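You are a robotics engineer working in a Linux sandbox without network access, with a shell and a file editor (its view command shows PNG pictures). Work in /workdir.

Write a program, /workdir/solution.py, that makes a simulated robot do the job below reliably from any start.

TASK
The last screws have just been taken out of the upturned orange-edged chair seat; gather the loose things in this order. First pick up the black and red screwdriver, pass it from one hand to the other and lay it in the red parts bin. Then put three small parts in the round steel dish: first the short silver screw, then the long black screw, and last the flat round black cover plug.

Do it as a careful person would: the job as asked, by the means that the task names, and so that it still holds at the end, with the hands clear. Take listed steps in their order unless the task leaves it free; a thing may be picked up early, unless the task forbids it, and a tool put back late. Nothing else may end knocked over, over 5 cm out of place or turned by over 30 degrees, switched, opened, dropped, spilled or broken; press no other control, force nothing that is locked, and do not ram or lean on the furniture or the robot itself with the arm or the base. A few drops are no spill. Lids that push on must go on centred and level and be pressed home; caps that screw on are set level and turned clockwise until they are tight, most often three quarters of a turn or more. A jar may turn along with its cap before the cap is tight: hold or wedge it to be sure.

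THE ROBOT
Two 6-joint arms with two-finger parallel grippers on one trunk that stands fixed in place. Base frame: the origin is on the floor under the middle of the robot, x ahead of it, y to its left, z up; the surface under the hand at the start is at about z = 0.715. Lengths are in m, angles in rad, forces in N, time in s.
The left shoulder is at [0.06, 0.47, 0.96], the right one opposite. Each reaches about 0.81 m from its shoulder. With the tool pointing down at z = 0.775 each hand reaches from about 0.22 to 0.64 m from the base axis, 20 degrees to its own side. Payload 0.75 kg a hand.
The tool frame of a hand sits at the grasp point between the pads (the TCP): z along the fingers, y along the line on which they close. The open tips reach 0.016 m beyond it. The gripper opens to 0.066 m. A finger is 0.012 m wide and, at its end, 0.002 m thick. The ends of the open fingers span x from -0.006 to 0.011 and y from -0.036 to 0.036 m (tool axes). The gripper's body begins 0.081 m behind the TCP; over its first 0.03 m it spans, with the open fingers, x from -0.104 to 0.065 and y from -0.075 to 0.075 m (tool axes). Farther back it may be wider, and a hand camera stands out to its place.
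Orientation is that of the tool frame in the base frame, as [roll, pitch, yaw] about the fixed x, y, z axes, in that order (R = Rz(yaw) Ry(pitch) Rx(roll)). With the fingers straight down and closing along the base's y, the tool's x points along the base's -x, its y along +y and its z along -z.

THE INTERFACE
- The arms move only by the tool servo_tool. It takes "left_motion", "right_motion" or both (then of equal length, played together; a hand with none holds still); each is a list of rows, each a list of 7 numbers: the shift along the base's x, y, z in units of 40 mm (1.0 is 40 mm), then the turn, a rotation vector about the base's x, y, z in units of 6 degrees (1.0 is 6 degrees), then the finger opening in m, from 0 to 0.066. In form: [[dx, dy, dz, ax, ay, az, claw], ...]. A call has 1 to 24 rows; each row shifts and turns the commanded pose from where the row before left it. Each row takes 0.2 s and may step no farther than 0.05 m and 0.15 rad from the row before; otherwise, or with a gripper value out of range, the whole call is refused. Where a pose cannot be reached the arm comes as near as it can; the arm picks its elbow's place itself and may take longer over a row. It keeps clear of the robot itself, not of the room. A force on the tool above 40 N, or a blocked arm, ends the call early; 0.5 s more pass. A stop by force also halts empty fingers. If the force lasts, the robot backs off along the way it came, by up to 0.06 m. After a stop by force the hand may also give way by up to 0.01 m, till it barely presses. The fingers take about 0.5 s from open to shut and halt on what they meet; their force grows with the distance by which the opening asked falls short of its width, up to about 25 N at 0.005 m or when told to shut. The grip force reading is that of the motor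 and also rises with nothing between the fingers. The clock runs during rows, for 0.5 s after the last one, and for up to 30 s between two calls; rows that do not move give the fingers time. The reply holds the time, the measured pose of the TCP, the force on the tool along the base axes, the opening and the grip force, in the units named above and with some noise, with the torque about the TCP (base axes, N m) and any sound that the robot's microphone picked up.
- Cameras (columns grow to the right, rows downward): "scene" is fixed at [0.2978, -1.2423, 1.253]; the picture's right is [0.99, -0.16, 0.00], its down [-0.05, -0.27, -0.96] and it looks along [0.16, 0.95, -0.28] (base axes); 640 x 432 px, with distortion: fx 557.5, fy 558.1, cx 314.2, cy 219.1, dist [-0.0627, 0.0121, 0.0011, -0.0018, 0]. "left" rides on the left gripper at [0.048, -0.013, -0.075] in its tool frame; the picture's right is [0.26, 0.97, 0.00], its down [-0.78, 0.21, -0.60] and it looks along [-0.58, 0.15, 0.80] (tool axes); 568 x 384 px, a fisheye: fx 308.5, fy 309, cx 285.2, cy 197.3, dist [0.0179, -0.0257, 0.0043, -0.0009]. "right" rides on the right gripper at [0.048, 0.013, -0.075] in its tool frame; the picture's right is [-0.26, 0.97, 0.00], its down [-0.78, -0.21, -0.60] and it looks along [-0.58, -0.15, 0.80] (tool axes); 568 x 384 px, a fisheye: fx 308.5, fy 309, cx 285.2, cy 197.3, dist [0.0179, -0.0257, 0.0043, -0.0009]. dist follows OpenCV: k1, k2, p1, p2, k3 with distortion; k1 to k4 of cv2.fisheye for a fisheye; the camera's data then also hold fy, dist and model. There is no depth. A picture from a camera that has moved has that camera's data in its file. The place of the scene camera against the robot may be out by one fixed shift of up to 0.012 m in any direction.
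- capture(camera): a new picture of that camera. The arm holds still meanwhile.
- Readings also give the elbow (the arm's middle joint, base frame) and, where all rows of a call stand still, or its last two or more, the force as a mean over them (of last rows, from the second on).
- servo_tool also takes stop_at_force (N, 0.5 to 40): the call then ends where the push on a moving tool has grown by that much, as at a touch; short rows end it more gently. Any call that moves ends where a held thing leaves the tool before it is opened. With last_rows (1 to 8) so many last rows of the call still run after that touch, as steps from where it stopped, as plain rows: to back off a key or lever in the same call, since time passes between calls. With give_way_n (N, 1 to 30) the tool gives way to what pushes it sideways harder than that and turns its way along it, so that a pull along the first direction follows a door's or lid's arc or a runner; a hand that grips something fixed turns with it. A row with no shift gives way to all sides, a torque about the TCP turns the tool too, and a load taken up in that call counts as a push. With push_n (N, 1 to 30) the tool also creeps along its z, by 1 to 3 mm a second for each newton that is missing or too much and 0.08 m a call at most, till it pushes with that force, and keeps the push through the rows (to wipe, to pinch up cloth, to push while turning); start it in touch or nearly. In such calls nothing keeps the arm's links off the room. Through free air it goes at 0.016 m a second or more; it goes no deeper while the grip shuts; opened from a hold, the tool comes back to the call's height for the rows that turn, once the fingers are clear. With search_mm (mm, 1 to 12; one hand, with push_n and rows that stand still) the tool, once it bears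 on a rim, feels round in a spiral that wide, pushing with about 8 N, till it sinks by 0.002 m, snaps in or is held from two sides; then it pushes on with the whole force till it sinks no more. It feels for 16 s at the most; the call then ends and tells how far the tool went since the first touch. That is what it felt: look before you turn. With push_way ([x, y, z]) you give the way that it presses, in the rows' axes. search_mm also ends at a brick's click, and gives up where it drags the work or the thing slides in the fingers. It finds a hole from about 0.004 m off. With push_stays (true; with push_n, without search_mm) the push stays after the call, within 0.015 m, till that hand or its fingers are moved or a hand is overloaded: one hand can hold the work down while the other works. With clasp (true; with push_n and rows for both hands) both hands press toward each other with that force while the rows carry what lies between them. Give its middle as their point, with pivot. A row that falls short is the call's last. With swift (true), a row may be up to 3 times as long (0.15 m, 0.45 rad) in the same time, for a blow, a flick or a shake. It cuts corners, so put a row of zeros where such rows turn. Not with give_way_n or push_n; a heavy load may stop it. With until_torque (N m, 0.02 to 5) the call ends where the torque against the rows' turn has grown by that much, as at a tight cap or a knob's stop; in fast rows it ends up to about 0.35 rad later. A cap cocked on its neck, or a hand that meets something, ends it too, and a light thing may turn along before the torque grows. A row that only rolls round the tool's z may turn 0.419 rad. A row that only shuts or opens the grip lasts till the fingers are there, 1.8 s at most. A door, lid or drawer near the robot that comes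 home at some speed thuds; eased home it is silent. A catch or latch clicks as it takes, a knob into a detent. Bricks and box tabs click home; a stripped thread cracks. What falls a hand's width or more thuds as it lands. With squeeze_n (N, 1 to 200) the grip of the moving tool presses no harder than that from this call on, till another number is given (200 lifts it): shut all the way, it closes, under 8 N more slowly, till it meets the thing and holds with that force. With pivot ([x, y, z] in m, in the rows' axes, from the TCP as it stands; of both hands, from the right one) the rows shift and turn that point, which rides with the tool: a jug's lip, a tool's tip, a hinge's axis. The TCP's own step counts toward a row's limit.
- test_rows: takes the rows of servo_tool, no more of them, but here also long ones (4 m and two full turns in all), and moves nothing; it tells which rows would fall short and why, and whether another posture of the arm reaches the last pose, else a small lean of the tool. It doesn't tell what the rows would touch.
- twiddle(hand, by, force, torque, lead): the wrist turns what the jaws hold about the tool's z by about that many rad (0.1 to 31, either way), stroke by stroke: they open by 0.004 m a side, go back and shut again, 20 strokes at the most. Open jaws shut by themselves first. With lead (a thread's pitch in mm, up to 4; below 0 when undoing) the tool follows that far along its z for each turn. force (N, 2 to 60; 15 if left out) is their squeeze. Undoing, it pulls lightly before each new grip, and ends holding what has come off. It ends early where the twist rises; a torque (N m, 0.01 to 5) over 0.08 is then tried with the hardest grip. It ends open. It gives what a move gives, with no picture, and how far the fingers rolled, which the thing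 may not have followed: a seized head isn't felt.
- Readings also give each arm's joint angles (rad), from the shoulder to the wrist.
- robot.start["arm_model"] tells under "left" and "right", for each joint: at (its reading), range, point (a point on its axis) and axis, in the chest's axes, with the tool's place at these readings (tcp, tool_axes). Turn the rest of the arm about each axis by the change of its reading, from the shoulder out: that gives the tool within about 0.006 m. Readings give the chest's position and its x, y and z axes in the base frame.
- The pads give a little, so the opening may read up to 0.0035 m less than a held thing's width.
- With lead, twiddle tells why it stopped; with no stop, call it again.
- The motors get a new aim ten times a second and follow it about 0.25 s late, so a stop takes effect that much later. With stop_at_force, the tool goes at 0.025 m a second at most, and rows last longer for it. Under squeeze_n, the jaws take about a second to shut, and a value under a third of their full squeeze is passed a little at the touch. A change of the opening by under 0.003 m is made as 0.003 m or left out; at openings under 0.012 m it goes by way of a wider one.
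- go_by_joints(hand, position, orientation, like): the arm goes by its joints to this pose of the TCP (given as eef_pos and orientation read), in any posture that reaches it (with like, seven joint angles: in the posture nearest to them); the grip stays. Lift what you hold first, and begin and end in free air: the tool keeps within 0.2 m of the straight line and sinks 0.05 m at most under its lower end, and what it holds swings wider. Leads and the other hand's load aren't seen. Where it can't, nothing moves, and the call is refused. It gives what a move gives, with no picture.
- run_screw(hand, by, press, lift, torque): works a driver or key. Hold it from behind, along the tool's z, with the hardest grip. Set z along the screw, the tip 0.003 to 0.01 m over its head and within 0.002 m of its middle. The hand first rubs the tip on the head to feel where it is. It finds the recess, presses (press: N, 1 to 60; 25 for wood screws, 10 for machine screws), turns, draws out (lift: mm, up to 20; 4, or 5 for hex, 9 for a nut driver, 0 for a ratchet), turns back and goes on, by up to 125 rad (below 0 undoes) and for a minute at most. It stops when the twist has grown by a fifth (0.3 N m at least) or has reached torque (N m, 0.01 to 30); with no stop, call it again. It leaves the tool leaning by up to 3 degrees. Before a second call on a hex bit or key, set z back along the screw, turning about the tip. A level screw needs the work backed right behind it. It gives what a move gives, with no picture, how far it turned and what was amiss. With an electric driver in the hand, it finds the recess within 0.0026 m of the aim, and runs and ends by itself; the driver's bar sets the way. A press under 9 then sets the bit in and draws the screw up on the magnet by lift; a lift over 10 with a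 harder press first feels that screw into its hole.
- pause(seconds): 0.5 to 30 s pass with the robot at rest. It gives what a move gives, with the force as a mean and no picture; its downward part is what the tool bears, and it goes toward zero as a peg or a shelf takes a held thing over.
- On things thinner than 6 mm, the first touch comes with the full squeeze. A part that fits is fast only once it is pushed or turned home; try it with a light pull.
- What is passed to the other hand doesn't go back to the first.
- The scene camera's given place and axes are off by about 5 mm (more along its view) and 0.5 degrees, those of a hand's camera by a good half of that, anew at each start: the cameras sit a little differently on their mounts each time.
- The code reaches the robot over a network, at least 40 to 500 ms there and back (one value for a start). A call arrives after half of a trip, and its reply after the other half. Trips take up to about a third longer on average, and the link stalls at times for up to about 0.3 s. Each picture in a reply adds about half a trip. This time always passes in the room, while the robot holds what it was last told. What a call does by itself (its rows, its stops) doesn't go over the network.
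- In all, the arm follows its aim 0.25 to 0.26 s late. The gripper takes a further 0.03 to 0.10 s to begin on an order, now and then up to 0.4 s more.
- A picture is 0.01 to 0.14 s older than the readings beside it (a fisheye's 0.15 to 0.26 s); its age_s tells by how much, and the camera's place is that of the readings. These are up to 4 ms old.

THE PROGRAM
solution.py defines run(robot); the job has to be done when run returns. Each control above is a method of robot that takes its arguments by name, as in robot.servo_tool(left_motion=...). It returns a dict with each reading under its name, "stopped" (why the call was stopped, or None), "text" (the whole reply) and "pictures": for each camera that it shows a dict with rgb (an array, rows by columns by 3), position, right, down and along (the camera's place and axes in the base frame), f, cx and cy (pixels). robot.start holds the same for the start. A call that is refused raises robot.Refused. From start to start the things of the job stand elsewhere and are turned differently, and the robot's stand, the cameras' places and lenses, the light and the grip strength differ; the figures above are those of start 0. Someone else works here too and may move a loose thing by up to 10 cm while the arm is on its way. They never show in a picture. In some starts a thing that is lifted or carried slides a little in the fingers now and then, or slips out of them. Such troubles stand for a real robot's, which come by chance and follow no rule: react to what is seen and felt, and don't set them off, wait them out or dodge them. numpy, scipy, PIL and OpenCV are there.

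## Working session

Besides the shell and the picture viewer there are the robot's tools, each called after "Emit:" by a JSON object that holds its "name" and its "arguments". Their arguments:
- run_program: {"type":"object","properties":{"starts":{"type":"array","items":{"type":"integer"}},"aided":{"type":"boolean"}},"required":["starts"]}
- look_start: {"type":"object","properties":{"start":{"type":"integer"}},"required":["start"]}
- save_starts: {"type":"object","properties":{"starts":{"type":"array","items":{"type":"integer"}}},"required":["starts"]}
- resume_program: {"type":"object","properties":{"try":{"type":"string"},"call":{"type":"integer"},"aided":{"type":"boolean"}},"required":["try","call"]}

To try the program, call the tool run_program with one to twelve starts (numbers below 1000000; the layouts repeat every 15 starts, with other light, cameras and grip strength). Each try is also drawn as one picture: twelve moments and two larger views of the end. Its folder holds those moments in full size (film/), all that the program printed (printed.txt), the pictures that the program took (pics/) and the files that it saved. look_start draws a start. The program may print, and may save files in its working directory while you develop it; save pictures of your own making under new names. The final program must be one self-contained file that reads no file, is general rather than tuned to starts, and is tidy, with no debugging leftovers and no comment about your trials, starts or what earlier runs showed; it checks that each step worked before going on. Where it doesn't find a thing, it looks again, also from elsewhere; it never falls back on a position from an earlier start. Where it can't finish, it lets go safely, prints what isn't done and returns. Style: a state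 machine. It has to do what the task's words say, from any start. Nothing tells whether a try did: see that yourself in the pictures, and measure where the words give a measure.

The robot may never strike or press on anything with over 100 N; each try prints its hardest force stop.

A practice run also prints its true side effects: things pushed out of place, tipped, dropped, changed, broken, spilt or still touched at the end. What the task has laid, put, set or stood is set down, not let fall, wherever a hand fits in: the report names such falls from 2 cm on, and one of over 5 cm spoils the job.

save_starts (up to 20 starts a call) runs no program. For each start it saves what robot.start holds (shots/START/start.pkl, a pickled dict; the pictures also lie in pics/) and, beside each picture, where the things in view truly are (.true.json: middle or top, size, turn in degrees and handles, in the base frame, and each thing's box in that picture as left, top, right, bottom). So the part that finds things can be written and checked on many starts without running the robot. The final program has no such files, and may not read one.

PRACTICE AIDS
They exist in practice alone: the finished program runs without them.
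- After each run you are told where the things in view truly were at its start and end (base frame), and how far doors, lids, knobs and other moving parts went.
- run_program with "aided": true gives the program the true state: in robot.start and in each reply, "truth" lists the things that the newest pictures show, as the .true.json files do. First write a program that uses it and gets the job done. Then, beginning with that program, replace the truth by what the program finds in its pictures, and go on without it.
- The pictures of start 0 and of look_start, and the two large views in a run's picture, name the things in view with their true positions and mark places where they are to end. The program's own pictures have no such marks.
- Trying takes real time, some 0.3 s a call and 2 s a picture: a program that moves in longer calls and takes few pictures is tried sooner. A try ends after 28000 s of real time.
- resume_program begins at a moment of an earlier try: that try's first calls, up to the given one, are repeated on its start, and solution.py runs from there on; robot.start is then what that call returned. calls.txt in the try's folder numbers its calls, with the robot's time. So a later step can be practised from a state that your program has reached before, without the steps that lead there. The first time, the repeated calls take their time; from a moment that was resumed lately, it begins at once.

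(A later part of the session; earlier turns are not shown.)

```bash
cd /workdir/dev && cat parts/25_seat* parts/30_calib* 
```

```text
# ---------------------------------------------------------------- the seat

class Seat:
    """The seat as an upright prism, from the outline of its orange edge."""

    def __init__(self, views):
        sheets = [view.sheet((0.75, 0.1), 0.56, 0.004, SEAT_Z, coarsest=0.012) for view in views]
        share = Colours(*np.sum([np.array(colours(sheet.rgb)) & sheet.seen for sheet in sheets], axis=0)
                        / np.maximum(np.sum([sheet.seen for sheet in sheets], axis=0), 1))
        fabric = largest_patch(morph(morph(share.dark > 0.6, cv2.MORPH_CLOSE, 1), cv2.MORPH_OPEN, 5))
        near = cv2.distanceTransform((~fabric).astype(np.uint8), cv2.DIST_L2, 3) * sheets[0].pitch
        edge = (share.orange > 0.3) & (share.wood < 0.2) & (near < 0.1)
        edge &= cv2.blur(1.0 * edge, (9, 9)) > 0.15
        if fabric.sum() < 3000 or edge.sum() < 50:
            raise Trouble("the seat is not in sight")
        hull = cv2.convexHull(cv2.findNonZero((edge | (near < 0.02)).astype(np.uint8)))
        self.outline = sheets[0].place(hull[:, 0])[:, :2]
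        self.middle = (self.outline.min(0) + self.outline.max(0)) / 2
        self.normals = np.array([rot_z(a)[:2, 0] for a in np.linspace(0, 2 * np.pi, 32, endpoint=False)])
        self.extents = (self.outline @ self.normals.T).max(0)

    def beyond(self, points):
        """How far points lie outside the outline, seen from above."""
        return (points[..., :2] @ self.normals.T - self.extents).max(-1)

    def ground(self, point):
        return SEAT_Z if self.beyond(point) < 0 else TABLE_Z

    def surface(self, view, sheet, margin=0.03):
        """The part of a sheet that shows the seat's fabric or the bare table, whichever it is drawn on."""
        if sheet.z >= SEAT_Z:
            free = sheet.inside(self.outline)
        else:
            shadow = np.vstack([self.outline, view.slide_to(at_height(self.outline, SEAT_Z), sheet.z)[:, :2]])
            free = ~sheet.inside(cv2.convexHull(shadow.astype(np.float32))[:, 0])
        return cv2.distanceTransform(free.astype(np.uint8), cv2.DIST_L2, 3) * sheet.pitch > margin


# ---------------------------------------------------------------- calibration

FINGER_EDGES = [((0.0170, 0.0219, -0.030), (0.0078, 0.0023, 0.0157), 14),
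                ((0.0078, 0.0, 0.0157), (-0.0020, 0.0, 0.0157), 8),
                ((-0.0020, 0.0, 0.0157), (-0.0221, 0.0056, -0.040), 14)]


def fit_mount(arm, views):
    """Finds where the camera sits on the hand from the outline of the open fingers."""
    image = cv2.GaussianBlur(np.mean([view.rgb.max(-1) for view in views], axis=0), (0, 0), 0.8)
    points, ahead = [], []
    for side, (start, end, count) in itertools.product((-1, 1), FINGER_EDGES):
        start, end = finger_points([start, end], side, OPEN)
        points.append(start + (end - start) * np.linspace(0.12, 0.88, count)[:, None])
        ahead.append(points[-1] - 0.01 * side * (end - start))
    points, ahead = np.vstack(points), np.vstack(ahead)

    def outline(step):
        mount = arm.stated_mount.nudged(step)
        pixels = views[0].lens(mount.into(points))
        return pixels, unit(views[0].lens(mount.into(ahead)) - pixels)[:, ::-1] * [1, -1]

    def contrast(step):
        pixels, outward = outline(step)
        ratio = (sample(image, pixels + 4 * outward) + 8) / (sample(image, pixels - 4 * outward) + 8)
        return np.clip(np.log(ratio), -0.6, 0.6).sum()

    shifts = np.arange(-0.009, 0.0091, 0.0015)
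    step = max((np.r_[shift, 0, 0, 0] for shift in itertools.product(shifts, repeat=3)), key=contrast)
    for reach in (6, 3):
        pixels, outward = outline(step)
        across = pixels + np.arange(-reach, reach + 0.1, 0.25)[:, None, None] * outward
        rise = sample(image, across + outward) - sample(image, across - outward)
        edge = across[rise.argmax(0), np.arange(len(pixels))]
        step = least_squares(
            lambda s: np.r_[((outline(s)[0] - edge) * outward).sum(1), s[:3] / 0.02, s[3:] / 0.01],
            step, loss="cauchy", x_scale=0.003).x
    arm.mount = arm.stated_mount.nudged(step)


class Calibration:
    """Learns the errors of both arms from patches of the seat and the table that several views share."""

    NUDGE_SPREAD = np.r_[[0.0006] * 3, [0.0025] * 3]
    PATCH = 18

    def __init__(self, arms, views, seat):
        self.arms, self.views = arms, list(views)
        for pitch, slack, tolerances in ((0.0018, 0.08, (40, 20, 10, 5, 3, 2)), (0.0015, 0.03, (10, 5, 2, 1)),
                                         (0.0011, 0.008, (3, 1, 1))):
            self.matches = []
            for view in views:
                self.describe(view, seat, pitch)
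            for pair in itertools.combinations(range(len(views)), 2):
                self.match(pair, slack)
            self.solve(tolerances)

    def add(self, view, seat):
        """Ties a new view to the ones taken before."""
        self.describe(view, seat, 0.0011)
        nearest = np.argsort([length(other.camera.p - view.camera.p) for other in self.views])
        self.views.append(view)
        for other in [*nearest[:5], *nearest[5:20:3]]:
            self.match((len(self.views) - 1, other), 0.008)
        self.solve((3, 1, 1))

    @staticmethod
    def describe(view, seat, pitch):
        """Keeps the fine pattern of each plane, as drawn with the present idea of the camera's pose."""
        for z in (SEAT_Z, TABLE_Z):
            sheet = view.sheet(np.round(view.target(z) / pitch) * pitch, pitch * 240, pitch, z, coarsest=2.4 * pitch)
            flat = morph(morph(colours(sheet.rgb).wood, cv2.MORPH_OPEN, 0.015 / pitch), cv2.MORPH_CLOSE, 2)
            mask = sheet.seen & (flat == (z == TABLE_Z)) & seat.surface(view, sheet)
            weight, light = mask.astype(np.float32), tints(sheet.rgb)[0]
            mean, share = (cv2.GaussianBlur(image, (0, 0), 5) for image in (light * weight, weight))
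            pattern = np.tanh((light - mean / (share + 1e-6)) / 0.08) * weight
            view.patterns[z] = sheet._replace(rgb=pattern, seen=mask), view.camera

    def match(self, pair, slack):
        half = self.PATCH
        for z in (SEAT_Z, TABLE_Z):
            (first, camera_a), (second, camera_b) = (self.views[k].patterns[z] for k in pair)
            shift = np.c_[np.eye(2), np.round(first.pixel(second.corner))]
            other, seen = (cv2.warpAffine(image.astype(np.float32), shift, image.shape) for image in second[:2])
            shared = cv2.blur(seen * first.seen, (2 * half, 2 * half), borderType=cv2.BORDER_CONSTANT) > 0.85
            spots = np.argwhere(shared[::half + 6, ::half + 6])[:, ::-1] * (half + 6.0)
            reach = int(slack / first.pitch)
            for spot in spots[::len(spots) // 60 + 1]:
                scores = cv2.matchTemplate(cv2.getRectSubPix(other, (2 * (half + reach) + 1,) * 2, tuple(spot)),
                                           cv2.getRectSubPix(first.rgb, (2 * half + 1,) * 2, tuple(spot)),
                                           cv2.TM_CCOEFF_NORMED)
                _, best, _, (column, row) = cv2.minMaxLoc(scores)
                if not (0.4 < best < 0.999 and 0 < row < 2 * reach and 0 < column < 2 * reach):
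                    continue
                peak = scores[row - 1:row + 2, column - 1:column + 2]
                slope = np.array([peak[1, 2] - peak[1, 0], peak[2, 1] - peak[0, 1]]) / 2
                mixed = (peak[0, 2] + peak[2, 0] - peak[0, 0] - peak[2, 2]) / 4
                bend = np.array([[3 * best - peak[1].sum(), mixed], [mixed, 3 * best - peak[:, 1].sum()]])
                if np.linalg.eigvalsh(bend)[0] < 0.001:
                    continue
                found = spot + [column - reach, row - reach] + np.linalg.solve(bend, slope)
                sureness = np.linalg.cholesky(bend).T * 6 * best / np.sqrt(1.2 - best) / first.pitch
                self.matches.append((pair, (camera_a.into(first.place(spot)), camera_b.into(first.place(found))),
                                     z, sureness))

    def solve(self, tolerances):
        """One robust Gauss-Newton step for each tolerance."""
        if len(self.matches) < 30:
            raise Trouble("the views have too little in common")
        pairs, rays, heights, sureness = map(np.array, zip(*self.matches))
        size = len(Arm.ERROR_SPREAD)
        spread = np.r_[np.tile(Arm.ERROR_SPREAD, 2), np.tile(self.NUDGE_SPREAD, len(self.views))]
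        columns = np.array([np.r_[size * self.arms.index(view.arm) + np.arange(size),
                                  2 * size + 6 * k + np.arange(6)] for k, view in enumerate(self.views)])

        def marks(values, misses=0.0):
            """Where each view puts its patches; the misses grow with nearness, so that shrinking gains nothing."""
            cameras = [view.camera_at(*np.split(own, [size])) for view, own in zip(self.views, values)]
            places, axes = (np.array(part)[pairs] for part in zip(*cameras))
            sight = np.einsum("nkij,nkj->nki", axes, rays)
            stretch = np.abs((heights[:, None] - places[..., 2]) / sight[..., 2])
            spots = (places + sight * stretch[..., None])[..., :2]
            return np.einsum("nij,nkj->nik", sureness, spots) * [1, -1] - misses * np.log(stretch)[:, None] / 2

        for tolerance in tolerances:
            values = np.concatenate([arm.error for arm in self.arms] + [view.nudge for view in self.views])
            misses = marks(values[columns]).sum(2, keepdims=True)
            weights = 1 / (1 + (misses ** 2).sum((1, 2)) / (3 * tolerance) ** 2)
            slopes = np.stack([marks(values[columns] + probe, misses) for probe in 1e-5 * np.eye(size + 6)],
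                              axis=-1) - marks(values[columns], misses)[..., None]
            slopes = csr_matrix(((slopes * weights[:, None, None, None]).ravel() / 1e-5,
                                 np.repeat(columns[pairs], 2, axis=0).ravel(),
                                 np.arange(2 * len(pairs) + 1) * 2 * (size + 6)), (2 * len(pairs), len(values)))
            values -= np.linalg.solve((slopes.T @ slopes).toarray() + np.diag(spread ** -2.0),
                                      slopes.T @ (misses[..., 0] * weights[:, None]).ravel() + values / spread ** 2)
            for k, arm in enumerate(self.arms):
                arm.error = values[size * k:size * (k + 1)]
            for view, own in zip(self.views, columns):
                view.nudge = values[own[size:]]
                view.refresh()
        self.dbg=(pairs,heights,length(misses[...,0]))  #DBG
```

```bash
cd /workdir/dev && cat parts/40_things*
```

```text
# ---------------------------------------------------------------- the dish and the bin

def polish(score, start, steps):
    """The parameters near `start` with the highest score."""
    simplex = start + np.vstack([np.zeros(len(steps)), np.diag(steps)])
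    return minimize(lambda values: -score(values), start, method="Nelder-Mead",
                    options={"initial_simplex": simplex, "xatol": 3e-4, "fatol": 1.0, "maxfev": 250}).x


class Dish(namedtuple("Dish", "place score")):
    RIM, FLOOR, TOP, FLOOR_Z = 0.061, 0.045, TABLE_Z + 0.023, TABLE_Z + 0.002
    PITCH = 0.001

    @classmethod
    def sightings(cls, view, seat, known=None):
        """A circle of the rim's size where grey steel gives way to yellow wood; less will do at the known place."""
        sheet = view.sheet(view.target(TABLE_Z), 0.36, 0.0015, cls.TOP, coarsest=0.004)
        _, red, yellow = tints(sheet.rgb, 1.3)
        seen = morph(sheet.seen & seat.surface(view, sheet, 0.0) & (red < 0.6), cv2.MORPH_ERODE, 2)
        slopes = np.dstack(np.gradient(yellow))
        slopes *= (seen / np.hypot(length(slopes), 0.012))[..., None]
        offsets = np.dstack(np.mgrid[-45:46, -45:46]) * sheet.pitch
        ring = np.exp(-((length(offsets) - cls.RIM) / sheet.pitch) ** 2)

        def round_rim(image, weights):
            return cv2.filter2D(image, -1, ring * weights / ring.sum(), borderType=cv2.BORDER_CONSTANT)

        outward = sum(round_rim(slopes[..., k], offsets[..., k] / cls.RIM) for k in (0, 1))
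        scores = outward / (round_rim(1.0 * seen, 0.8) + 0.2)
        if known:
            scores += 0.12 * (length((sheet.places() - known.place)[..., :2]) < 0.01)
        _, best, _, spot = cv2.minMaxLoc(scores)
        return [cls(at_height(sheet.place(spot), cls.FLOOR_Z), best)] if best > 0.6 else []

    def contents(self, view):
        """The spots of the floor that something covers, one for each square of PITCH, from the dish's middle."""
        sheet = view.sheet(self.place, self.RIM, self.PITCH, self.FLOOR_Z)
        offsets = sheet.places() - self.place
        floor = sheet.seen & (length(offsets) < self.FLOOR - 0.003)
        rgb = np.where(floor[..., None], sheet.rgb, np.median(sheet.rgb[floor], axis=0)).astype(np.uint8)
        contrast = tints(rgb, 0.7)[0] - tints(cv2.medianBlur(rgb, 45))[0]
        marks = (contrast < -0.13) | (contrast > 0.3)
        DBG.append((sheet.rgb,morph(morph(marks, cv2.MORPH_CLOSE, 3), cv2.MORPH_OPEN, 2)))  #DBG
        return offsets[morph(morph(marks, cv2.MORPH_CLOSE, 3), cv2.MORPH_OPEN, 2)]

    def distance(self, points):
        """Distance to the sloping wall."""
        offset = np.c_[length((points - self.place)[:, :2]) - self.FLOOR, points[:, 2] - self.FLOOR_Z]
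        wall = np.array([self.RIM - self.FLOOR, self.TOP - self.FLOOR_Z])
        return length(offset - np.clip(offset @ wall / (wall @ wall), 0, 1)[:, None] * wall)


class Bin(namedtuple("Bin", "frame maps")):
    """The bin's frame, and the views it rests on, each with a map that is 1 for red and -1 for other colours."""

    HEIGHT, FLOOR_Z = 0.125, TABLE_Z + 0.003
    # Opposite corners of the two sides, the back, the low front and the ledge inside the back.
    WALLS = np.array([[(-0.075, -0.1175, 0), (-0.070, 0.1175, 0.125)], [(0.070, -0.1175, 0), (0.075, 0.1175, 0.125)],
                      [(-0.075, 0.113, 0), (0.075, 0.1175, 0.125)], [(-0.075, -0.1175, 0), (0.075, -0.110, 0.068)],
                      [(-0.075, 0.102, 0.105), (0.075, 0.1175, 0.125)]])
    # The inner top edges of the front, the back and the sides: bearing and distance from the middle, and height.
    EDGES = [(-np.pi / 2, 0.110, 0.068), (np.pi / 2, 0.102, 0.125), (0.0, 0.07, 0.125), (np.pi, 0.07, 0.125)]
    FLOOR = np.array([(-0.075, -0.1175, 0), (0.075, 0.1175, 0.003)])
    OUTLINES = np.array([list(itertools.product(*np.linspace(*box, 5).T)) for box in [*WALLS[:4], FLOOR]])

    @property
    def place(self):
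        return self.frame.p

    @classmethod
    def find(cls, views, seat, known=None):
        """Fits the bin to the red in these views, along with those of the known bin if they all agree."""
        maps, spots = [], []
        for view in views:
            kinds, clear = colours(view.rgb), view.clear() > 0
            rows, columns = np.nonzero(morph(kinds.red & clear, cv2.MORPH_OPEN, 6)[::4, ::4])
            places = view.slide_to(view.camera.p + view.rays(4.0 * np.c_[columns, rows]), TABLE_Z + 0.06)
            places = places[(seat.beyond(places) > 0) & (length(places - view.camera.p) < 0.7)]
            if len(places) > 60:
                spots.append(places)
                maps.append((view, ((2.0 * kinds.red - 1) * (clear & ~kinds.orange))[::2, ::2].copy()))
        if not maps:
            return None
        middle = np.median(np.vstack(spots), axis=0)
        alone = cls.fitted(maps, [Pose(middle, rot_z(yaw)) for yaw in np.arange(4) * np.pi / 4])
        if alone.match(maps) < 0.55 * sum((evidence > 0).sum() for _, evidence in maps):
            return None
        joint = known and cls.fitted(known.maps + maps, [known.frame, alone.frame])
        LOG('bin agree',joint and round(joint.match(maps) / alone.match(maps),3))  #DBG
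        return joint if joint and joint.match(maps) > 0.92 * alone.match(maps) else alone

    @classmethod
    def fitted(cls, maps, guesses):
        def placed(values):
            return cls(Pose(at_height(values, TABLE_Z), rot_z(values[2])), maps)

        def score(values):
            return placed(values).match(maps)

        best = max((polish(score, np.r_[guess.p[:2], bearing(guess.R[:, 0])], (0.03, 0.03, 0.3)) for guess in guesses),
                   key=score)
        return placed(max((polish(score, best + [0, 0, yaw], (0.01, 0.01, 0.1)) for yaw in np.arange(4) * np.pi / 2),
                          key=score))

    def match(self, maps):
        return sum(evidence[self.cover(view, self.OUTLINES)].sum() for view, evidence in maps)

    def cover(self, view, solids):
        """Mask, at half the picture's size, of these convex solids in the bin's frame."""
        mask = np.zeros(view.rgb[::2, ::2, 0].shape, np.uint8)
        for pixels in view.project(self.frame.out(solids)):
            cv2.fillConvexPoly(mask, cv2.convexHull((pixels * 8).astype(np.int32)), 1, shift=4)
        return mask > 0

    def holds_handle(self, view):
        """Whether a black thing of some size shows against the red inside, which tinges it."""
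        inside = self.cover(view, self.OUTLINES) & self.cover(view, at_height(self.OUTLINES[-1:], self.HEIGHT))
        inside = morph(inside & (view.clear()[::2, ::2] > 0), cv2.MORPH_ERODE, 5)
        light, red, yellow = (tint[::2, ::2] for tint in tints(view.rgb))
        black = (red < 0.6 * np.median(red[inside])) & (yellow < 0.2) & (light < np.median(light[inside]) + 0.2)
        area = morph(black & inside, cv2.MORPH_OPEN, 1).sum() * (2 * length(self.place - view.camera.p) / view.focal[0]) ** 2
        LOG('handle area',round(1e6*area))  #DBG
        return area > 500e-6

    def distance(self, points):
        offset = np.abs(self.frame.into(points)[:, None] - self.WALLS.mean(1)) - np.ptp(self.WALLS, axis=1) / 2
        return length(np.maximum(offset, 0)).min(1)

    @staticmethod
    def has_moved(before, after):
        """Whether broad, full red and wood have changed places between two pictures of the fixed camera."""
        changed = sum(morph(bulk(colours(one).red & (tints(one)[1] > 0.7), 5) & colours(other).wood, cv2.MORPH_OPEN, 1).sum()
                      for one, other in ((before, after), (after, before)))
        LOG('bin change',changed)  #DBG
        return changed > 300


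# ---------------------------------------------------------------- the screwdriver

class Driver(namedtuple("Driver", "butt axis score")):
    name = "screwdriver"
    LENGTH, BELLY, NECK, BALANCE, BUTT_HEIGHT, DIP = 0.234, 0.045, 0.122, 0.08, 0.017, 0.06
    STATIONS = np.array([0.016, 0.036, 0.056, 0.076, 0.096, 0.118, 0.136, 0.15, 0.165, 0.18, 0.195, 0.213, 0.231])
    RADII = np.array([0.0165, 0.0155, 0.0155, 0.014, 0.012, 0.012, 0.005, *[0.003] * 6])

    def at(self, station):
        return self.butt + np.multiply.outer(station, self.axis)

    @property
    def place(self):
        return self.at(self.LENGTH / 2)

    def carried(self, pose):
        return self._replace(butt=pose.out(self.butt), axis=pose.R @ self.axis)

    def spheres(self):
        return np.c_[self.at(self.STATIONS), self.RADII]

    def distance(self, points):
        return (cdist(points, self.at(self.STATIONS)) - self.RADII).min(1)

    @classmethod
    def lying(cls, x, y, heading, ground):
        """At rest, with the middle of its red inlays at x, y."""
        axis = (rot_z(heading) @ rot_y(cls.DIP))[:, 0]
        return cls(at_height([x, y] - 0.067 * axis[:2], ground + cls.BUTT_HEIGHT), axis, 0.0)

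    @staticmethod
    def evidence(view):
        light, red, yellow = tints(view.rgb, 0.8)
        return np.clip((red - 1.5 * np.maximum(yellow, 0) - 0.1) / 0.3, 0, 1), light - 2 * yellow, view.clear()

    def likeness(self, view, evidence):
        """How well the red inlays and the bright shaft show where this pose puts them, each up to 1."""
        redness, shine, clear = evidence
        across = unit(np.cross(self.axis, view.camera.p - self.butt))
        facing = np.cross(across, self.axis)

        def probe(image, stations, sideways, lift):
            pixels = view.project(self.at(stations)[:, None] + np.outer(sideways, across) + np.outer(lift, facing))
            return sample(image, pixels), sample(clear, pixels)

        def red_in(stations, sideways, lift=0.0):
            values, seen = probe(redness, stations, sideways, lift)
            return (values * seen).sum() / (seen.sum() + 0.1 * seen.size)

        sine, cosine = np.sin(np.linspace(-1.1, 1.1, 13)), np.cos(np.linspace(-1.1, 1.1, 13))
        inlays = (2.0 * red_in(np.linspace(0.034, 0.100, 24), 0.014 * sine, 0.014 * cosine)
                  - red_in(np.r_[0.018:0.031:5j, 0.104:0.118:5j], 0.012 * sine, 0.012 * cosine)
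                  - 2.0 * red_in(np.linspace(0.02, 0.12, 20), [-0.023, -0.018, 0.018, 0.023])
                  + 0.2 * red_in(np.linspace(0.1255, 0.1285, 3), 0.008 * sine, 0.008 * cosine))
        values, seen = probe(shine, np.linspace(0.131, 0.219, 30), [-0.008, -0.001, 0.001, 0.008], 0.0)
        ridge = np.tanh((values[:, 1:3].mean(1) - values[:, [0, 3]].max(1)) / 0.5)
        seen = seen.all(1)
        return np.array([inlays, np.maximum(ridge, -0.1) @ seen / (seen.sum() + 5)])

    def seen_again(self, view, normal):
        """The pose near this one that the view shows, or None; along `normal` it is the least in doubt."""
        across = unit(np.cross(self.axis, view.camera.p - self.butt))
        evidence, sideways = self.evidence(view), unit(across - 0.8 * (across @ normal) * normal)

        def moved(along, aside, angle):
            axis = unit(self.axis + angle * sideways)
            return Driver(self.at(0.1 + along) + aside * sideways - 0.1 * axis, axis, 0.0)

        def score(values):
            return moved(*values).likeness(view, evidence).sum() - length(values * np.array([1, 1, 0.1]))

        guesses = sorted(itertools.product(np.linspace(-0.024, 0.024, 5), np.linspace(-0.032, 0.032, 17),
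                                           np.linspace(-0.4, 0.4, 17)), key=score)
        best = max((polish(score, np.array(guess), (0.004, 0.002, 0.02)) for guess in guesses[-3:]), key=score)
        LOG('seen_again',best*1000,moved(*best).likeness(view, evidence))  #DBG
        return moved(*best) if (moved(*best).likeness(view, evidence) > [0.1, 0.35]).all() else None

    def between_fingers(self, pose):
        """This pose in the frame of a hand whose fingers have drawn it to their middle."""
        held = self.carried(pose.inverse())
        return Driver(held.butt * [1, 0, 1], unit(held.axis * [1, 0, 1]), 0.0)

    def sagged(self, angle):
        """This pose in the hand after the heavy handle has swung down between the pads."""
        return self.carried(Pose.holding(PADS, PADS, rot_y(np.sign(self.axis[0]) * angle)))

    def swept(self):
        """Balls that cover it in the hand, however far its butt may swing down."""
        return np.vstack([self.sagged(angle).spheres()[0] for angle in (1.4, 1.05, 0.7, 0.35)] + [self.spheres()])

    def sag_in(self, view):
        """By what angle the hand's own camera shows the black handle to have swung down from this pose."""
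        light, red, yellow = tints(view.rgb)
        black = morph((red < 0.6) & (light < np.log(np.where(yellow < 0.2, 140, 90))), cv2.MORPH_CLOSE, 4)
        evidence = (black - 0.5) * view.clear(of_load=False)
        stations = np.linspace(self.STATIONS[0], self.NECK - 0.004, 24)

        def score(values):
            angle, askew, slide = values
            local = view.arm.mount.into(self.sagged(angle).at(stations + slide) + np.outer(stations - self.NECK, [0, askew, 0]))
            radii = view.focal[0] * np.interp(stations, self.STATIONS, self.RADII) / length(local)
            mask = np.zeros(black.shape, np.uint8)
            for (column, row), radius in zip(16 * view.lens(local), 16 * radii):
                cv2.circle(mask, (int(column), int(row)), int(radius), 1, -1, shift=4)
            return evidence[mask > 0].sum() - 100 * abs(angle) - 2e4 * abs(slide)

        guess = max(itertools.product(np.arange(0, 1.2, 0.05), np.linspace(-0.09, 0.09, 7), [0.0]), key=score)
        DBG.append((evidence,polish(score, np.array(guess), (0.05, 0.02, 0.002)),[round(max(score((a,k,0)) for k in np.linspace(-.09,.09,7))) for a in np.arange(-0.2,1,0.1)]))  #DBG
        LOG('sag',DBG[-1][1])  #DBG
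        return max(polish(score, np.array(guess), (0.05, 0.02, 0.002))[0], 0.0)

    @classmethod
    def sightings(cls, view, seat):
        found, evidence = [], cls.evidence(view)
        for ground in (SEAT_Z, TABLE_Z):
            sheet = view.sheet(view.target(ground), 0.33, 0.0015, ground + 0.025)
            _, red, yellow = tints(sheet.rgb, 0.6)
            inlays = (red - 1.5 * np.maximum(yellow, 0) > 0.25) & sheet.seen & seat.surface(view, sheet, 0.005)
            _, _, stats, middles = cv2.connectedComponentsWithStats(morph(inlays, cv2.MORPH_CLOSE, 5).astype(np.uint8))
            areas = stats[:, cv2.CC_STAT_AREA] * sheet.pitch ** 2

            def score(values):
                return cls.lying(*values, ground).likeness(view, evidence).sum()

            for x, y, _ in sheet.place(middles[(areas > 250e-6) & (areas < 4000e-6)]):
                guesses = sorted(([x, y, heading] for heading in np.radians(np.arange(0, 360, 1.5))), key=score)
                best = max((polish(score, np.array(guess), (0.004, 0.004, 0.02)) for guess in guesses[-2:]), key=score)
                driver = cls.lying(*best, ground)
                likeness = driver.likeness(view, evidence)
                if likeness.min() > 0.35 and likeness.mean() > 0.6 and seat.ground(driver.at(cls.BALANCE)) == ground:
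                    found.append(driver._replace(score=likeness.mean()))
        return found


# ---------------------------------------------------------------- the small parts

class Sighting(namedtuple("Sighting", "places axes scores ground")):
    """A small part as seen: its place, its axis and a score for each way that it might rest."""

    @property
    def score(self):
        return self.scores.max()

    @property
    def place(self):
        return self.places[self.scores.argmax()]

    @property
    def axis(self):
        return self.axes[self.scores.argmax()]

    def joined(self, other):
        """Two views agree on the place only for the right way of resting."""
        discord = (length(self.places - other.places) / 0.008) ** 2
        return self._replace(places=(self.places + other.places) / 2, scores=(self.scores + other.scores) / 2 - discord)


def neighbours(mask, middle):
    """The patches of a mask other than the one that fills most of its middle."""
    _, labels = cv2.connectedComponents(morph(mask, cv2.MORPH_CLOSE, 2).astype(np.uint8))
    own = 1 + np.bincount(labels[middle], minlength=2)[1:].argmax()
    return morph((labels > 0) & (labels != own), cv2.MORPH_DILATE, 1)


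class Part(namedtuple("Part", "name finish head thick shank long")):
    """A round head (radius, thickness) with a shank (radius) that ends `long` from the head's top.

    Its place is the middle of the head, and its axis points from there along the shank.
    """

    # Least and most by which a finish differs from the ground in brightness, redness and yellowness.
    TINTS = {("silver", SEAT_Z): [(-0.1, -0.07, -0.07), (1.5, 0.07, 0.1)],
             ("bronzed", SEAT_Z): [(-1.2, 0.05, 0.03), (-0.05, 0.22, 0.17)],
             ("silver", TABLE_Z): [(-0.6, -0.15, -0.35), (0.8, 0.03, -0.045)],
             ("bronzed", TABLE_Z): [(-1.8, -0.03, -0.3), (-0.4, 0.15, 0.0)],
             ("black", TABLE_Z): [(-1.4, -0.15, -0.4), (-0.15, 0.0, -0.1)]}
    PITCH, HALF, REACH = 0.0007, 42, 20

    @property
    def area(self):
        return np.pi * self.head ** 2

    def spheres(self, place, axis):
        """Balls (x, y, z, radius) that cover it, with a little to spare."""
        stations = [0.0, max(self.long - self.thick / 2 - self.shank, 0.0)]
        return np.c_[place + np.outer(stations, axis), [self.head + 0.003, self.shank + 0.003]]

    def handhold(self, found):
        """The point to pinch, the fingertips' height over the ground, and the heading to pinch across."""
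        if abs(found.axis[2]) < 0.9:
            return found.place, 0.0015, bearing(found.axis)
        return at_height(found.place, found.ground + self.long - 0.002), self.thick + 0.0028, None

    def postures(self):
        """The ways it can rest: the height of its place, and its axis."""
        yield self.thick / 2, UP
        yield self.long - self.thick / 2, -UP
        if self.long > 2 * self.head:
            dip = np.arctan2(self.head - self.shank, self.long - self.thick)
            for heading in np.radians(np.arange(0, 360, 10)):
                yield self.head * np.cos(dip), (rot_z(heading) @ rot_y(dip))[:, 0]

    def silhouette(self, view, sheet, place, axis):
        across = unit(np.cross(axis, [0.6, 0.0, 0.8] if abs(axis[2]) > 0.9 else UP))
        angles = np.linspace(0, 2 * np.pi, 20, endpoint=False)
        ring = np.outer(np.cos(angles), across) + np.outer(np.sin(angles), np.cross(axis, across))
        mask = np.zeros((2 * self.HALF + 1,) * 2, np.uint8)
        for radius, end in ((self.head, self.thick / 2), (self.shank, self.long - self.thick / 2)):
            points = np.vstack([place + radius * ring + along * axis for along in (-self.thick / 4, end)])
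            pixels = sheet.pixel(view.slide_to(points, sheet.z)) - sheet.pixel(view.slide_to(place, sheet.z))
            cv2.fillConvexPoly(mask, cv2.convexHull(((pixels + self.HALF) * 16).astype(np.int32)), 1, shift=4)
        return cv2.GaussianBlur(mask.astype(np.float32), (0, 0), 0.7)

    def evidence(self, difference, kinds, ground):
        """How much each pixel looks like this part rather than like the ground, from 0 to 1."""
        light, red, yellow = difference
        grey = (-yellow - 0.05) / 0.08
        if ground == SEAT_Z and self.finish == "silver":
            # An upright head is bright all over; on its side the screw also mirrors the dark cloth.
            bright = (light - 0.12) / 0.23
            upright = morph(bulk(morph(bright > 0.5, cv2.MORPH_CLOSE, 3), 7), cv2.MORPH_DILATE, 8)
            likeness = np.maximum(bright, np.minimum(cv2.dilate(bright, disc(7)) - 1, (-light - 0.22) / 0.25) * ~upright)
        elif ground == SEAT_Z:
            likeness = np.maximum((red + yellow - 0.04) / 0.1, (-light - 0.25) / 0.35)
        elif self.finish == "bronzed":
            likeness = (-light - 0.35) / 0.3
        elif self.finish == "silver":
            likeness = np.maximum(grey, np.minimum(cv2.dilate(grey, disc(4)), (-light - 0.15) / 0.2))
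        else:
            # Within its dark rim the plug may shine.
            likeness = np.minimum(grey, (cv2.morphologyEx(-light, cv2.MORPH_CLOSE, disc(12)) - 0.05) / 0.15)
        if ground == TABLE_Z:
            likeness[bulk(kinds.dark, 0.016 / self.PITCH)] = 0
        else:
            # On the seat's edge a part shows as a gap in the orange.
            edge = morph(kinds.orange, cv2.MORPH_OPEN, 3)
            likeness = np.where(bulk(~edge, 10), likeness * ~bulk(kinds.wood | edge, 10), 1) * ~edge
        return np.clip(likeness, 0, 1).astype(np.float32)

    def sightings(self, view, seat):
        found = []
        for ground in (z for z in (SEAT_Z, TABLE_Z) if (self.finish, z) in self.TINTS):
            sheet = view.sheet(view.target(ground), 0.26, self.PITCH, ground + 0.006, coarsest=0.002)
            small = cv2.medianBlur(cv2.resize(sheet.rgb, None, fx=0.25, fy=0.25, interpolation=cv2.INTER_AREA), 21)
            difference = np.subtract(tints(sheet.rgb, 0.7), tints(cv2.resize(small, sheet.seen.shape)))
            blobs = morph(self.evidence(difference, colours(sheet.rgb), ground) > 0.5, cv2.MORPH_CLOSE, 2)
            blobs = morph(blobs, cv2.MORPH_OPEN, 0.6 * self.shank / sheet.pitch)
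            usable = morph(sheet.seen, cv2.MORPH_ERODE, 14) & seat.surface(view, sheet, 0.004)
            _, _, stats, middles = cv2.connectedComponentsWithStats(blobs.astype(np.uint8))
            sizes = stats[:, cv2.CC_STAT_AREA] * sheet.pitch ** 2 / self.area
            found += [self.examine(view, sheet, middle, ground) for middle in middles[(sizes > 0.3) & (sizes < 4)]
                      if usable[int(middle[1]), int(middle[0])]]
        return [sighting for sighting in found if sighting and sighting.score > 0.66]

    def examine(self, view, sheet, middle, ground):
        """Tests one blob for the right surroundings, tint and shape."""
        half = self.HALF + self.REACH
        window = cv2.getRectSubPix(sheet.rgb, (2 * half + 1,) * 2, tuple(middle))
        radius = length(np.dstack(np.mgrid[-half:half + 1, -half:half + 1])) * sheet.pitch
        around, kinds = np.abs(radius - 0.022) < 0.005, colours(window)
        bare = around & (kinds.dark if ground == SEAT_Z else kinds.wood | kinds.glare)
        on_edge = ground == SEAT_Z and kinds.orange[radius < 0.012].mean() > 0.15
        if bare.sum() < (0.2 if on_edge else 0.45) * around.sum():
            return None
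        tint = np.array(tints(window, 0.7))
        difference = tint - np.median(tint[:, bare], axis=1)[:, None, None]
        evidence = self.evidence(difference, kinds, ground) * ((radius < 0.024) & ((tint[1] < 0.4) | on_edge))
        evidence[neighbours(evidence > 0.5, radius < self.head)] *= 0.25
        weight = evidence * ~morph(kinds.orange, cv2.MORPH_DILATE, 3)
        mean = (difference * weight).sum((1, 2)) / (weight.sum() + 1) - [0.0, 0.06 * on_edge, 0.0]
        least, most = self.TINTS[self.finish, ground]
        is_ring = evidence[radius < 0.003].mean() < evidence[np.abs(radius - 0.0068) < 0.001].mean() - 0.3
        if is_ring or (mean < least).any() or (mean > most).any():
            DBG.append((Sighting(np.array([sheet.place(middle)]),np.array([UP]),np.array([-1.0-is_ring]),ground), window[20:-20,20:-20], evidence[20:-20,20:-20], mean))  #DBG
            return None
        evidence, fits = cv2.morphologyEx(evidence, cv2.MORPH_CLOSE, disc(3)), []
        for height, axis in self.postures():
            mask = self.silhouette(view, sheet, view.slide_to(sheet.place(middle), ground + height), axis)
            _, shared, _, spot = cv2.minMaxLoc(cv2.matchTemplate(evidence, mask, cv2.TM_CCORR))
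            fits.append((view.slide_to(sheet.place(middle + spot - self.REACH), ground + height), axis,
                         2 * shared / ((mask ** 2).sum() + (evidence ** 2).sum())))
        DBG.append((Sighting(*map(np.array, zip(*fits)), ground), window[20:-20,20:-20], evidence[20:-20,20:-20], mean))  #DBG
        return Sighting(*map(np.array, zip(*fits)), ground)


DBG=[]  #DBG
SHORT_SCREW = Part("short silver screw", "silver", head=0.0068, thick=0.004, shank=0.0028, long=0.016)
LONG_SCREW = Part("long black screw", "bronzed", head=0.007, thick=0.004, shank=0.003, long=0.024)
PLUG = Part("cover plug", "black", head=0.011, thick=0.0025, shank=0.008, long=0.009)
```

```bash
cd /workdir/dev && cat parts/50_plan*
```

```text
# ---------------------------------------------------------------- planning

def finger_spheres():
    sections = np.array(View.FINGER_SECTIONS)[::-1]
    for z in (0.0145, 0.008, 0.0, -0.01, -0.022, -0.036, -0.05, -0.064, -0.078):
        x0, x1, y0, y1 = (np.interp(z, sections[:, 0], column) for column in sections.T[1:])
        radius = min((y1 - y0) / 2, 0.008)
        for x, y in itertools.product((x0 + radius, x1 - radius), (y0 + radius, min(y1, 0.031) - radius)):
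            yield x, y, z, radius + 0.05 * (0.0145 - z)


FINGER_SPHERES = np.array(list(finger_spheres()))
BODY_SPHERES = np.array([(x, y, -0.091, 0.013) for x in (-0.009, 0.008, 0.024) for y in np.linspace(-0.066, 0.066, 8)]
                        + [(0.055, -0.015, -0.084, 0.016), (0.055, 0.015, -0.084, 0.016), (-0.05, 0, -0.135, 0.026),
                           (-0.09, 0, -0.125, 0.038), (0, 0, -0.125, 0.036), (0, 0, -0.17, 0.046)])


def hand_spheres(pose, gap):
    """Balls (x, y, z, radius) that cover the hand."""
    fingers = [finger_points(FINGER_SPHERES[:, :3], side, gap) for side in (-1, 1)]
    return np.column_stack([pose.out(np.vstack(fingers + [BODY_SPHERES[:, :3]])),
                            np.concatenate([FINGER_SPHERES[:, 3]] * 2 + [BODY_SPHERES[:, 3]])])


def arm_spheres(arm, pose, gap):
    forearm = np.linspace(*arm.elbow_and_wrist(arm.joints_for(pose)), 6)
    return np.vstack([hand_spheres(pose, gap), np.column_stack([forearm, np.full(6, 0.048)])])


def apart(first, second):
    return (cdist(first[:, :3], second[:, :3]) - first[:, 3:] - second[:, 3]).min()


def short(value, wanted):
    """Cost of falling short of a wanted length: 1 for each millimetre."""
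    return 1000 * max(wanted - value, 0.0)


def strain(arm, pose):
    """Cost of a pose near or beyond the end of the arm's reach."""
    return 0.1 * short(arm.room(pose), 0.0) + 0.001 * short(arm.room(pose), 0.25)


def cheapest(cost, *ranges, rounds=25, limit=3.0):
    """The best values within any of these sets of bounds, and whether they meet all demands."""
    def search(bounds, count):
        return differential_evolution(lambda values: cost(*values), bounds, maxiter=count, popsize=14, atol=0.004,
                                      tol=0, recombination=0.9, polish=False, seed=0)

    if len(ranges) > 2:
        ranges = sorted(ranges, key=lambda bounds: search(bounds, rounds // 4).fun)[:2]
    result = min((search(bounds, rounds) for bounds in ranges), key=lambda result: result.fun)
    LOG('cheapest',cost.__qualname__,round(result.fun,2),result.x.round(3),result.nfev)  #DBG
    return result.x, result.fun < limit


def grip_on(station, tilt):
    """The screwdriver in the frame of a hand that has it at this distance from the butt."""
    axis = rot_y(tilt)[:, 0]
    return Driver(PADS - station * axis, axis, 0.0)


def hand_for(held, station, place, heading, rise, roll):
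    """The pose of a hand that brings a point of the held screwdriver to a place."""
    down = unit(UP - held.axis * held.axis[2])
    own = np.column_stack([held.axis, [0.0, np.sign(held.axis[0]), 0.0], down])
    return Pose.holding(held.at(station), place, rot_z(heading) @ rot_y(-rise) @ rot_x(np.pi + roll) @ own.T)


class Hold(namedtuple("Hold", "foot lean")):
    """How a small part was taken: the point of the hand that was on the ground below it, and the hand's lean."""

    def over(self, arm, spot, swing, lean):
        """The pose that stands it on a spot, with the hand swung off the line from the shoulder and leaning."""
        lift = 0.006 * abs(lean - self.lean)
        return Pose.holding(self.foot, spot + lift * UP, downward(arm.bearing_to(spot) + swing, lean))


class Scene:
    """What stands where, and the hand poses that suit it."""

    STAND = np.array([0.175, 0.84])
    PART_GAP, NECK_GAP = 0.038, 0.055

    def __init__(self):
        self.seat = self.bin = self.dish = self.laid = None
        self.contents = np.zeros((0, 3))

    @classmethod
    def off_stand(cls, spheres):
        return (length(np.maximum(spheres[:, :3:2] - cls.STAND, 0)) - spheres[:, 3]).min()

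    def clearance(self, spheres):
        points = spheres[:, :3]
        distances = [points[:, 2] - TABLE_Z]
        if self.seat:
            distances.append(np.maximum(self.seat.beyond(points) - 0.008, points[:, 2] - SEAT_Z))
        distances += [thing.distance(points) - 0.004 for thing in (self.bin, self.dish, self.laid) if thing]
        return min((np.min(distances, axis=0) - spheres[:, 3]).min(), self.off_stand(spheres))

    def unfit(self, arm, pose, gap, margin=0.0):
        """Cost of a pose that is out of reach, touches something, or reads so near the stand that the robot shuns it."""
        as_read = hand_spheres(arm.forward(arm.joints_for(pose)), gap)
        return (strain(arm, pose) + short(self.clearance(hand_spheres(pose, gap)), margin)
                + short(self.off_stand(as_read), arm.berth))

    def route(self, arm, other, goal, gap):
        """Joint readings that lead to a pose, with the shoulder raised wherever something is in the way."""
        others = arm_spheres(other, other.pose, other.gap)

        def free(joints):
            pose = arm.true_pose(joints)
            spheres = np.vstack([arm_spheres(arm, pose, gap), arm.load_at(pose)])
            return min(self.clearance(spheres), apart(spheres, others))

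        path = np.array([arm.joints] + arm.swing_path(arm.joints, arm.joints_for(goal)))
        steps, shoulder = np.arange(len(path)), np.eye(6)[1]
        margins = np.minimum(np.minimum(free(path[0]) + 0.015 * steps, free(path[-1]) + 0.015 * steps[::-1]), 0.04)
        lifts = np.array([next((lift for lift in np.arange(0, 0.7, 0.02) if free(q - lift * shoulder) >= margin), np.inf)
                          for q, margin in zip(path, margins)])
        if np.isinf(lifts).any():
            raise Trouble(f"the {arm.side} arm has no free way")
        lifts = (lifts - 0.04 * np.maximum(np.abs(steps[:, None] - steps) - 1, 0)).max(1)
        raised = path - np.outer(lifts, shoulder)
        return [q for ends in zip([path[0], *raised], [*raised, path[-1]]) for q in arm.swing_path(*ends, 1.3)]

    def lookout(self, arm, target, distance, slant):
        """A pose from which the camera has the target in plain view, from above or slanted to one side."""
        outward = arm.bearing_to(target)
        sight = rot_y(-0.3)[:, 2]

        def pose(swing, lean, roll):
            return Pose.holding(arm.mount.p + distance * sight, target,
                                rot_z(outward) @ rot_x(roll) @ rot_y(-lean) @ downward(swing, -0.3))

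        def cost(swing, lean, roll):
            hand = pose(swing, lean, roll)
            return (lean ** 2 + (roll - slant) ** 2 + 0.2 * swing ** 2 + strain(arm, hand)
                    + short(self.clearance(np.vstack([hand_spheres(hand, OPEN), arm.load_at(hand)])), 0.04))

        values, fine = cheapest(cost, [(-1.3, 1.3), (-0.4, 1.2), (-0.5, 0.5)], rounds=15)
        return pose(*values) if fine else None

    def pinch(self, arm, ground, place, tips, heading, slack=0.25, gap=PART_GAP, steepest=0.72, best_lean=0.0, limit=3.0):
        """A pose with `place` between the pads and the fingertips `tips` above the ground, or None."""
        outward = arm.bearing_to(place)

        def pose(swing, lean):
            aside = 0.003 * np.sin(lean)
            depth = (place[2] - ground - tips - (0.005 - abs(aside)) * abs(np.sin(lean))) / np.cos(lean)
            return Pose.holding(FINGERTIP + [aside, 0.0, -depth], place, downward(outward + swing, lean))

        def cost(swing, lean):
            hand = pose(swing, lean)
            askew = 0.0 if heading is None else abs(wrap(2 * (outward + swing - heading)) / 2)
            return ((lean - best_lean) ** 2 + 0.05 * swing ** 2 + 3 * askew ** 2 + 0.03 * short(slack, askew)
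                    + self.unfit(arm, hand, gap) + 0.002 * self.unfit(arm, backed(hand, 0.02), gap + 0.02)
                    + self.unfit(arm, backed(hand, 0.07), gap, 0.005)
                    + 0.1 * short(self.clearance(hand_spheres(hand, gap)[-len(BODY_SPHERES):]), arm.berth))

        values, fine = cheapest(cost, [(-2.6, 2.6), (-steepest, steepest)], limit=limit)
        return pose(*values) if fine else None

    def dish_pose(self, arm, hold):
        """A pose that holds a small part just over a free spot of the dish's floor."""
        taken = self.dish.place + np.vstack([self.contents[::7], UP]) + 0.008 * UP
        taken = np.column_stack([taken, np.zeros(len(taken))])

        def pose(radius, angle, swing, more):
            return hold.over(arm, self.dish.place + radius * rot_z(angle)[:, 0] + 0.0015 * UP, swing, hold.lean + more)

        def cost(radius, angle, swing, more):
            hand = pose(radius, angle, swing, more)
            load = arm.load_at(hand)
            outermost = (length((load[:, :3] - self.dish.place)[:, :2]) + load[:, 3]).max()
            return (0.05 * short(apart(np.vstack([hand_spheres(hand, 0.03), load]), taken), 0.008)
                    + 0.2 * short(Dish.FLOOR - 0.006, outermost) + 100 * (radius - 0.02) ** 2 + 0.05 * swing ** 2
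                    + more ** 2 + self.unfit(arm, hand, 0.034) + self.unfit(arm, hand.shifted(0.04 * UP), 0.034))

        values, fine = cheapest(cost, [(0, 0.027), (-np.pi, np.pi), (-1.5, 1.5), (-0.6, 0.6)])
        if not fine:
            raise Trouble("the dish is out of reach")
        return pose(*values)

    def elbow_room(self, views):
        """A function that tells how far a spot is from anything but bare table; later views count for more."""
        votes = 0.0
        for view in views:
            sheet = view.sheet((0.4, 0.0), 0.3, 0.003, TABLE_Z)
            wood = colours(sheet.rgb).wood & (tints(sheet.rgb)[1] > 0.065)
            votes = np.where(sheet.seen & self.seat.surface(view, sheet, 0.0), 0.7 * votes + wood - 0.55, votes)
        DBG.append(morph(votes > 0, cv2.MORPH_CLOSE, 1))  #DBG
        room = cv2.distanceTransform(morph(votes > 0, cv2.MORPH_CLOSE, 1).astype(np.uint8), cv2.DIST_L2, 5) * sheet.pitch
        return lambda spot: min(sample(room, sheet.pixel([spot]))[0], length(spot - self.dish.place) - Dish.RIM)

    def relay(self, giver, taker, views, best_lean=0.0):
        """A bare spot of the table that both hands reach, with the giver's swing and lean there."""
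        room, hold = self.elbow_room(views), Hold(FINGERTIP + 0.002 * UP, best_lean)

        def cost(x, y, swing, lean):
            spot = np.array([x, y, TABLE_Z])
            return (0.03 * short(room(spot), 0.06) + 0.004 * short(x, 0.33) + 0.05 * swing ** 2 + (lean - best_lean) ** 2
                    + self.unfit(giver, hold.over(giver, spot, swing, lean), 0.034)
                    + strain(taker, hold.over(taker, spot, 0.0, 0.0)))

        (x, y, swing, lean), fine = cheapest(cost, [(0.26, 0.55), (-0.2, 0.1), (-1.0, 1.0), (0.0, 0.6)], rounds=40)
        if not fine:
            raise Trouble("there is no bare spot that both hands reach")
        return np.array([x, y, TABLE_Z]), swing, lean

    def resting(self, arm, held, ground, taker, avoid):
        """A pose near the present one that lays the screwdriver on the ground, handy for the taker."""
        start = arm.pose
        now = held.carried(start).at(Driver.STATIONS)

        def pose(x, y, heading, roll):
            return hand_for(held, 0.0, Driver.lying(x, y, heading, ground + 0.003).butt, heading, -Driver.DIP, roll)

        def cost(x, y, heading, roll, lean):
            hand = pose(x, y, heading, roll)
            spheres = held.carried(hand).spheres()
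            points, belly = spheres[:, :3], held.carried(hand).at(Driver.BELLY)
            inside = -self.seat.beyond(points).max() if ground == SEAT_Z else points[:, 0].min() - 0.26
            swing = wrap(2 * (heading - taker.bearing_to(belly))) / 2
            again = Pose(belly, downward(taker.bearing_to(belly) + swing, lean))
            return (3 * length(points - now).max() + 3 * roll ** 2 + lean ** 2 + 0.2 * swing ** 2
                    + 0.5 * np.log1p(strain(taker, again) + strain(taker, backed(again, 0.07)))
                    + 0.01 * short(0.6, length((belly - taker.shoulder)[:2]))
                    + 0.05 * short(inside, 0.07) + short(self.clearance(spheres + [0, 0, 0.03, 0]), 0.02)
                    + 0.07 * short(cdist(np.vstack(np.linspace(now, points, 6)), avoid).min(initial=1), 0.04)
                    + self.unfit(arm, hand, 0.05) + strain(arm, backed(hand, 0.05))
                    + max(strain(arm, start.toward(hand, share)) for share in (0.25, 0.5, 0.75)))

        values, fine = cheapest(cost, *([(0.3, 0.7), (-0.4, 0.4), (way - 1.7, way + 1.7), (-0.3, 0.3), (0.0, 0.4)]
                                        for way in bearing(now[-1] - now[0]) + np.array([-1.4, 1.4])), rounds=50, limit=6.0)
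        if not fine:
            raise Trouble("there is no room to put the screwdriver down")
        return pose(*values[:4])

    # For each edge of the bin: where along it the shaft rests, how far off the butt lies and how askew;
    # then how much steeper and higher than at rest the screwdriver is let go, and the hand's roll about it.
    LAYINGS = [[(edge, edge + 0.1), (-along, along), runs, (-0.3, 0.3), (0.02, 0.4), (0.0, 0.02), (-1.2, 1.2)]
               for edge, along, runs in [(0, 0.05, (0.18, 0.196)), (1, 0.05, (0.13, 0.156)),
                                         (2, 0.085, (0.08, 0.12)), (3, 0.085, (0.08, 0.12))]]

    def laying(self, held, edge, along, run, skew, steeper, higher, roll):
        """The screwdriver at rest with its butt on the bin's floor, and the hand's poses over and in the bin."""
        facing, inner, top = Bin.EDGES[int(edge)]
        frame = Pose(at_height(self.bin.place, Bin.FLOOR_Z + Driver.RADII[0]), self.bin.frame.R @ rot_z(facing))
        butt = frame.out([inner, along, 0.0] - run * rot_z(skew)[:, 0])
        heading, rise = bearing(frame.R[:, 0]) + skew, np.arctan2(top - Driver.RADII[0], run)
        hand = hand_for(held, Driver.STATIONS[0], butt + higher * UP, heading, rise + steeper, roll)
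        axis = (rot_z(heading) @ rot_y(-rise))[:, 0]
        over = Pose.holding(hand.into(butt), butt + 0.35 * (frame.p - butt), turn(0.15 * np.cross(hand.R[:, 2], UP)) @ hand.R)
        over = over._replace(p=at_height(over.p, TABLE_Z + Bin.HEIGHT + Driver.NECK + 0.012))
        return Driver(butt - Driver.STATIONS[0] * axis, axis, 0.0), over, hand

    def laying_cost(self, arm, held, *values):
        rest, over, hand = self.laying(held, *values)
        _, along, run, skew, _, _, roll = values
        driver = held.carried(hand)
        fall, overhang = driver.place[2] - rest.place[2], 0.218 - run / length(rest.axis[:2])
        return (25 * fall + 0.05 * short(0.014, fall) + 0.9 * rest.axis[2] + 5 * overhang + 0.05 * short(run, 0.11) - 0.7
                + 0.7 * skew ** 2 + 7 * along ** 2 + 0.1 * roll ** 2 + 0.1 * short(0.97, driver.axis[2])
                + 0.3 * short((self.bin.distance(driver.at(Driver.STATIONS)) - Driver.RADII)[:6].min(), 0.008)
                + self.unfit(arm, hand, 0.036, 0.001) + self.unfit(arm, backed(hand, 0.04), 0.036)
                + self.unfit(arm, hand.toward(over, 0.22), 0.036) + strain(arm, over))

    def plan_laying(self, arm, held):
        values, fine = cheapest(lambda *values: self.laying_cost(arm, held, *values), *self.LAYINGS, rounds=72)
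        return self.laying(held, *values) if fine else None

    def neck_grip(self, arm):
        """The hold on the handle's neck that sets the screwdriver down best in the bin."""
        def cost(tilt, *values):
            return 0.2 * np.sin(tilt) ** 2 + 0.05 * (tilt > 1.5) + self.laying_cost(arm, grip_on(Driver.NECK, tilt), *values)

        ranges = [[tilts] + bounds for tilts in ((-0.4, 0.7), (np.pi - 0.7, np.pi + 0.4)) for bounds in self.LAYINGS]
        return grip_on(Driver.NECK, cheapest(cost, *ranges, rounds=72)[0][0])

    @staticmethod
    def watching(pose):
        """A pose short of this one from which the camera sees what the fingers are to take."""
        return pose.shifted(pose.R @ [0.03, 0.0, -0.11])

    def meeting(self, giver, held, taker, wanted):
        """Poses of both hands for the handover, low over the seat."""
        def poses(x, y, z, heading, rise, roll, spread):
            return [hand_for(grip, Driver.NECK, np.array([x, y, z]), heading, rise, roll + side * spread / 2)
                    for grip, side in ((held, -1), (wanted, 1))]

        def cost(*values):
            give, take = poses(*values)
            driver, (z, _, rise, _, spread) = held.carried(give), values[2:]
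            between = apart(arm_spheres(giver, give, OPEN), arm_spheres(taker, take, self.NECK_GAP))
            return (4 * (z - SEAT_Z) + rise ** 2 + 0.5 * (abs(spread) - 1.6) ** 2
                    + 0.004 * short(-self.seat.beyond(driver.at(np.array([0.03, 0.16]))).max(), 0.07)
                    + 0.02 * taker.joints_for(take)[5] ** 2 + short(self.clearance(driver.spheres()), 0.035)
                    + self.unfit(giver, give, OPEN, 0.03) + self.unfit(taker, take, self.NECK_GAP, 0.03)
                    + strain(taker, backed(take, -0.02)) + strain(taker, self.watching(take))
                    + 0.01 * short(1.0, abs(taker.joints_for(take) - taker.joints_for(self.watching(take))).max())
                    + strain(giver, backed(give, 0.07)) + short(between, 0.014) + 0.02 * short(between, 0.03))

        values, fine = cheapest(cost, *([(0.3, 0.62), (-0.15, 0.2), (SEAT_Z + 0.05, SEAT_Z + 0.2), (way - 1.2, way + 1.2),
                                         (-0.5, 0.5), (-0.6, 0.6), spreads]
                                        for way, spreads in ((0.0, (1.0, 2.6)), (np.pi, (-2.6, -1.0)))), rounds=60)
        if not fine:
            raise Trouble("the hands cannot meet")
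        LOG('meet','a.joints',giver.joints_for(poses(*values)[0]).round(2),taker.joints_for(poses(*values)[1]).round(2))  #DBG
        return poses(*values)
```

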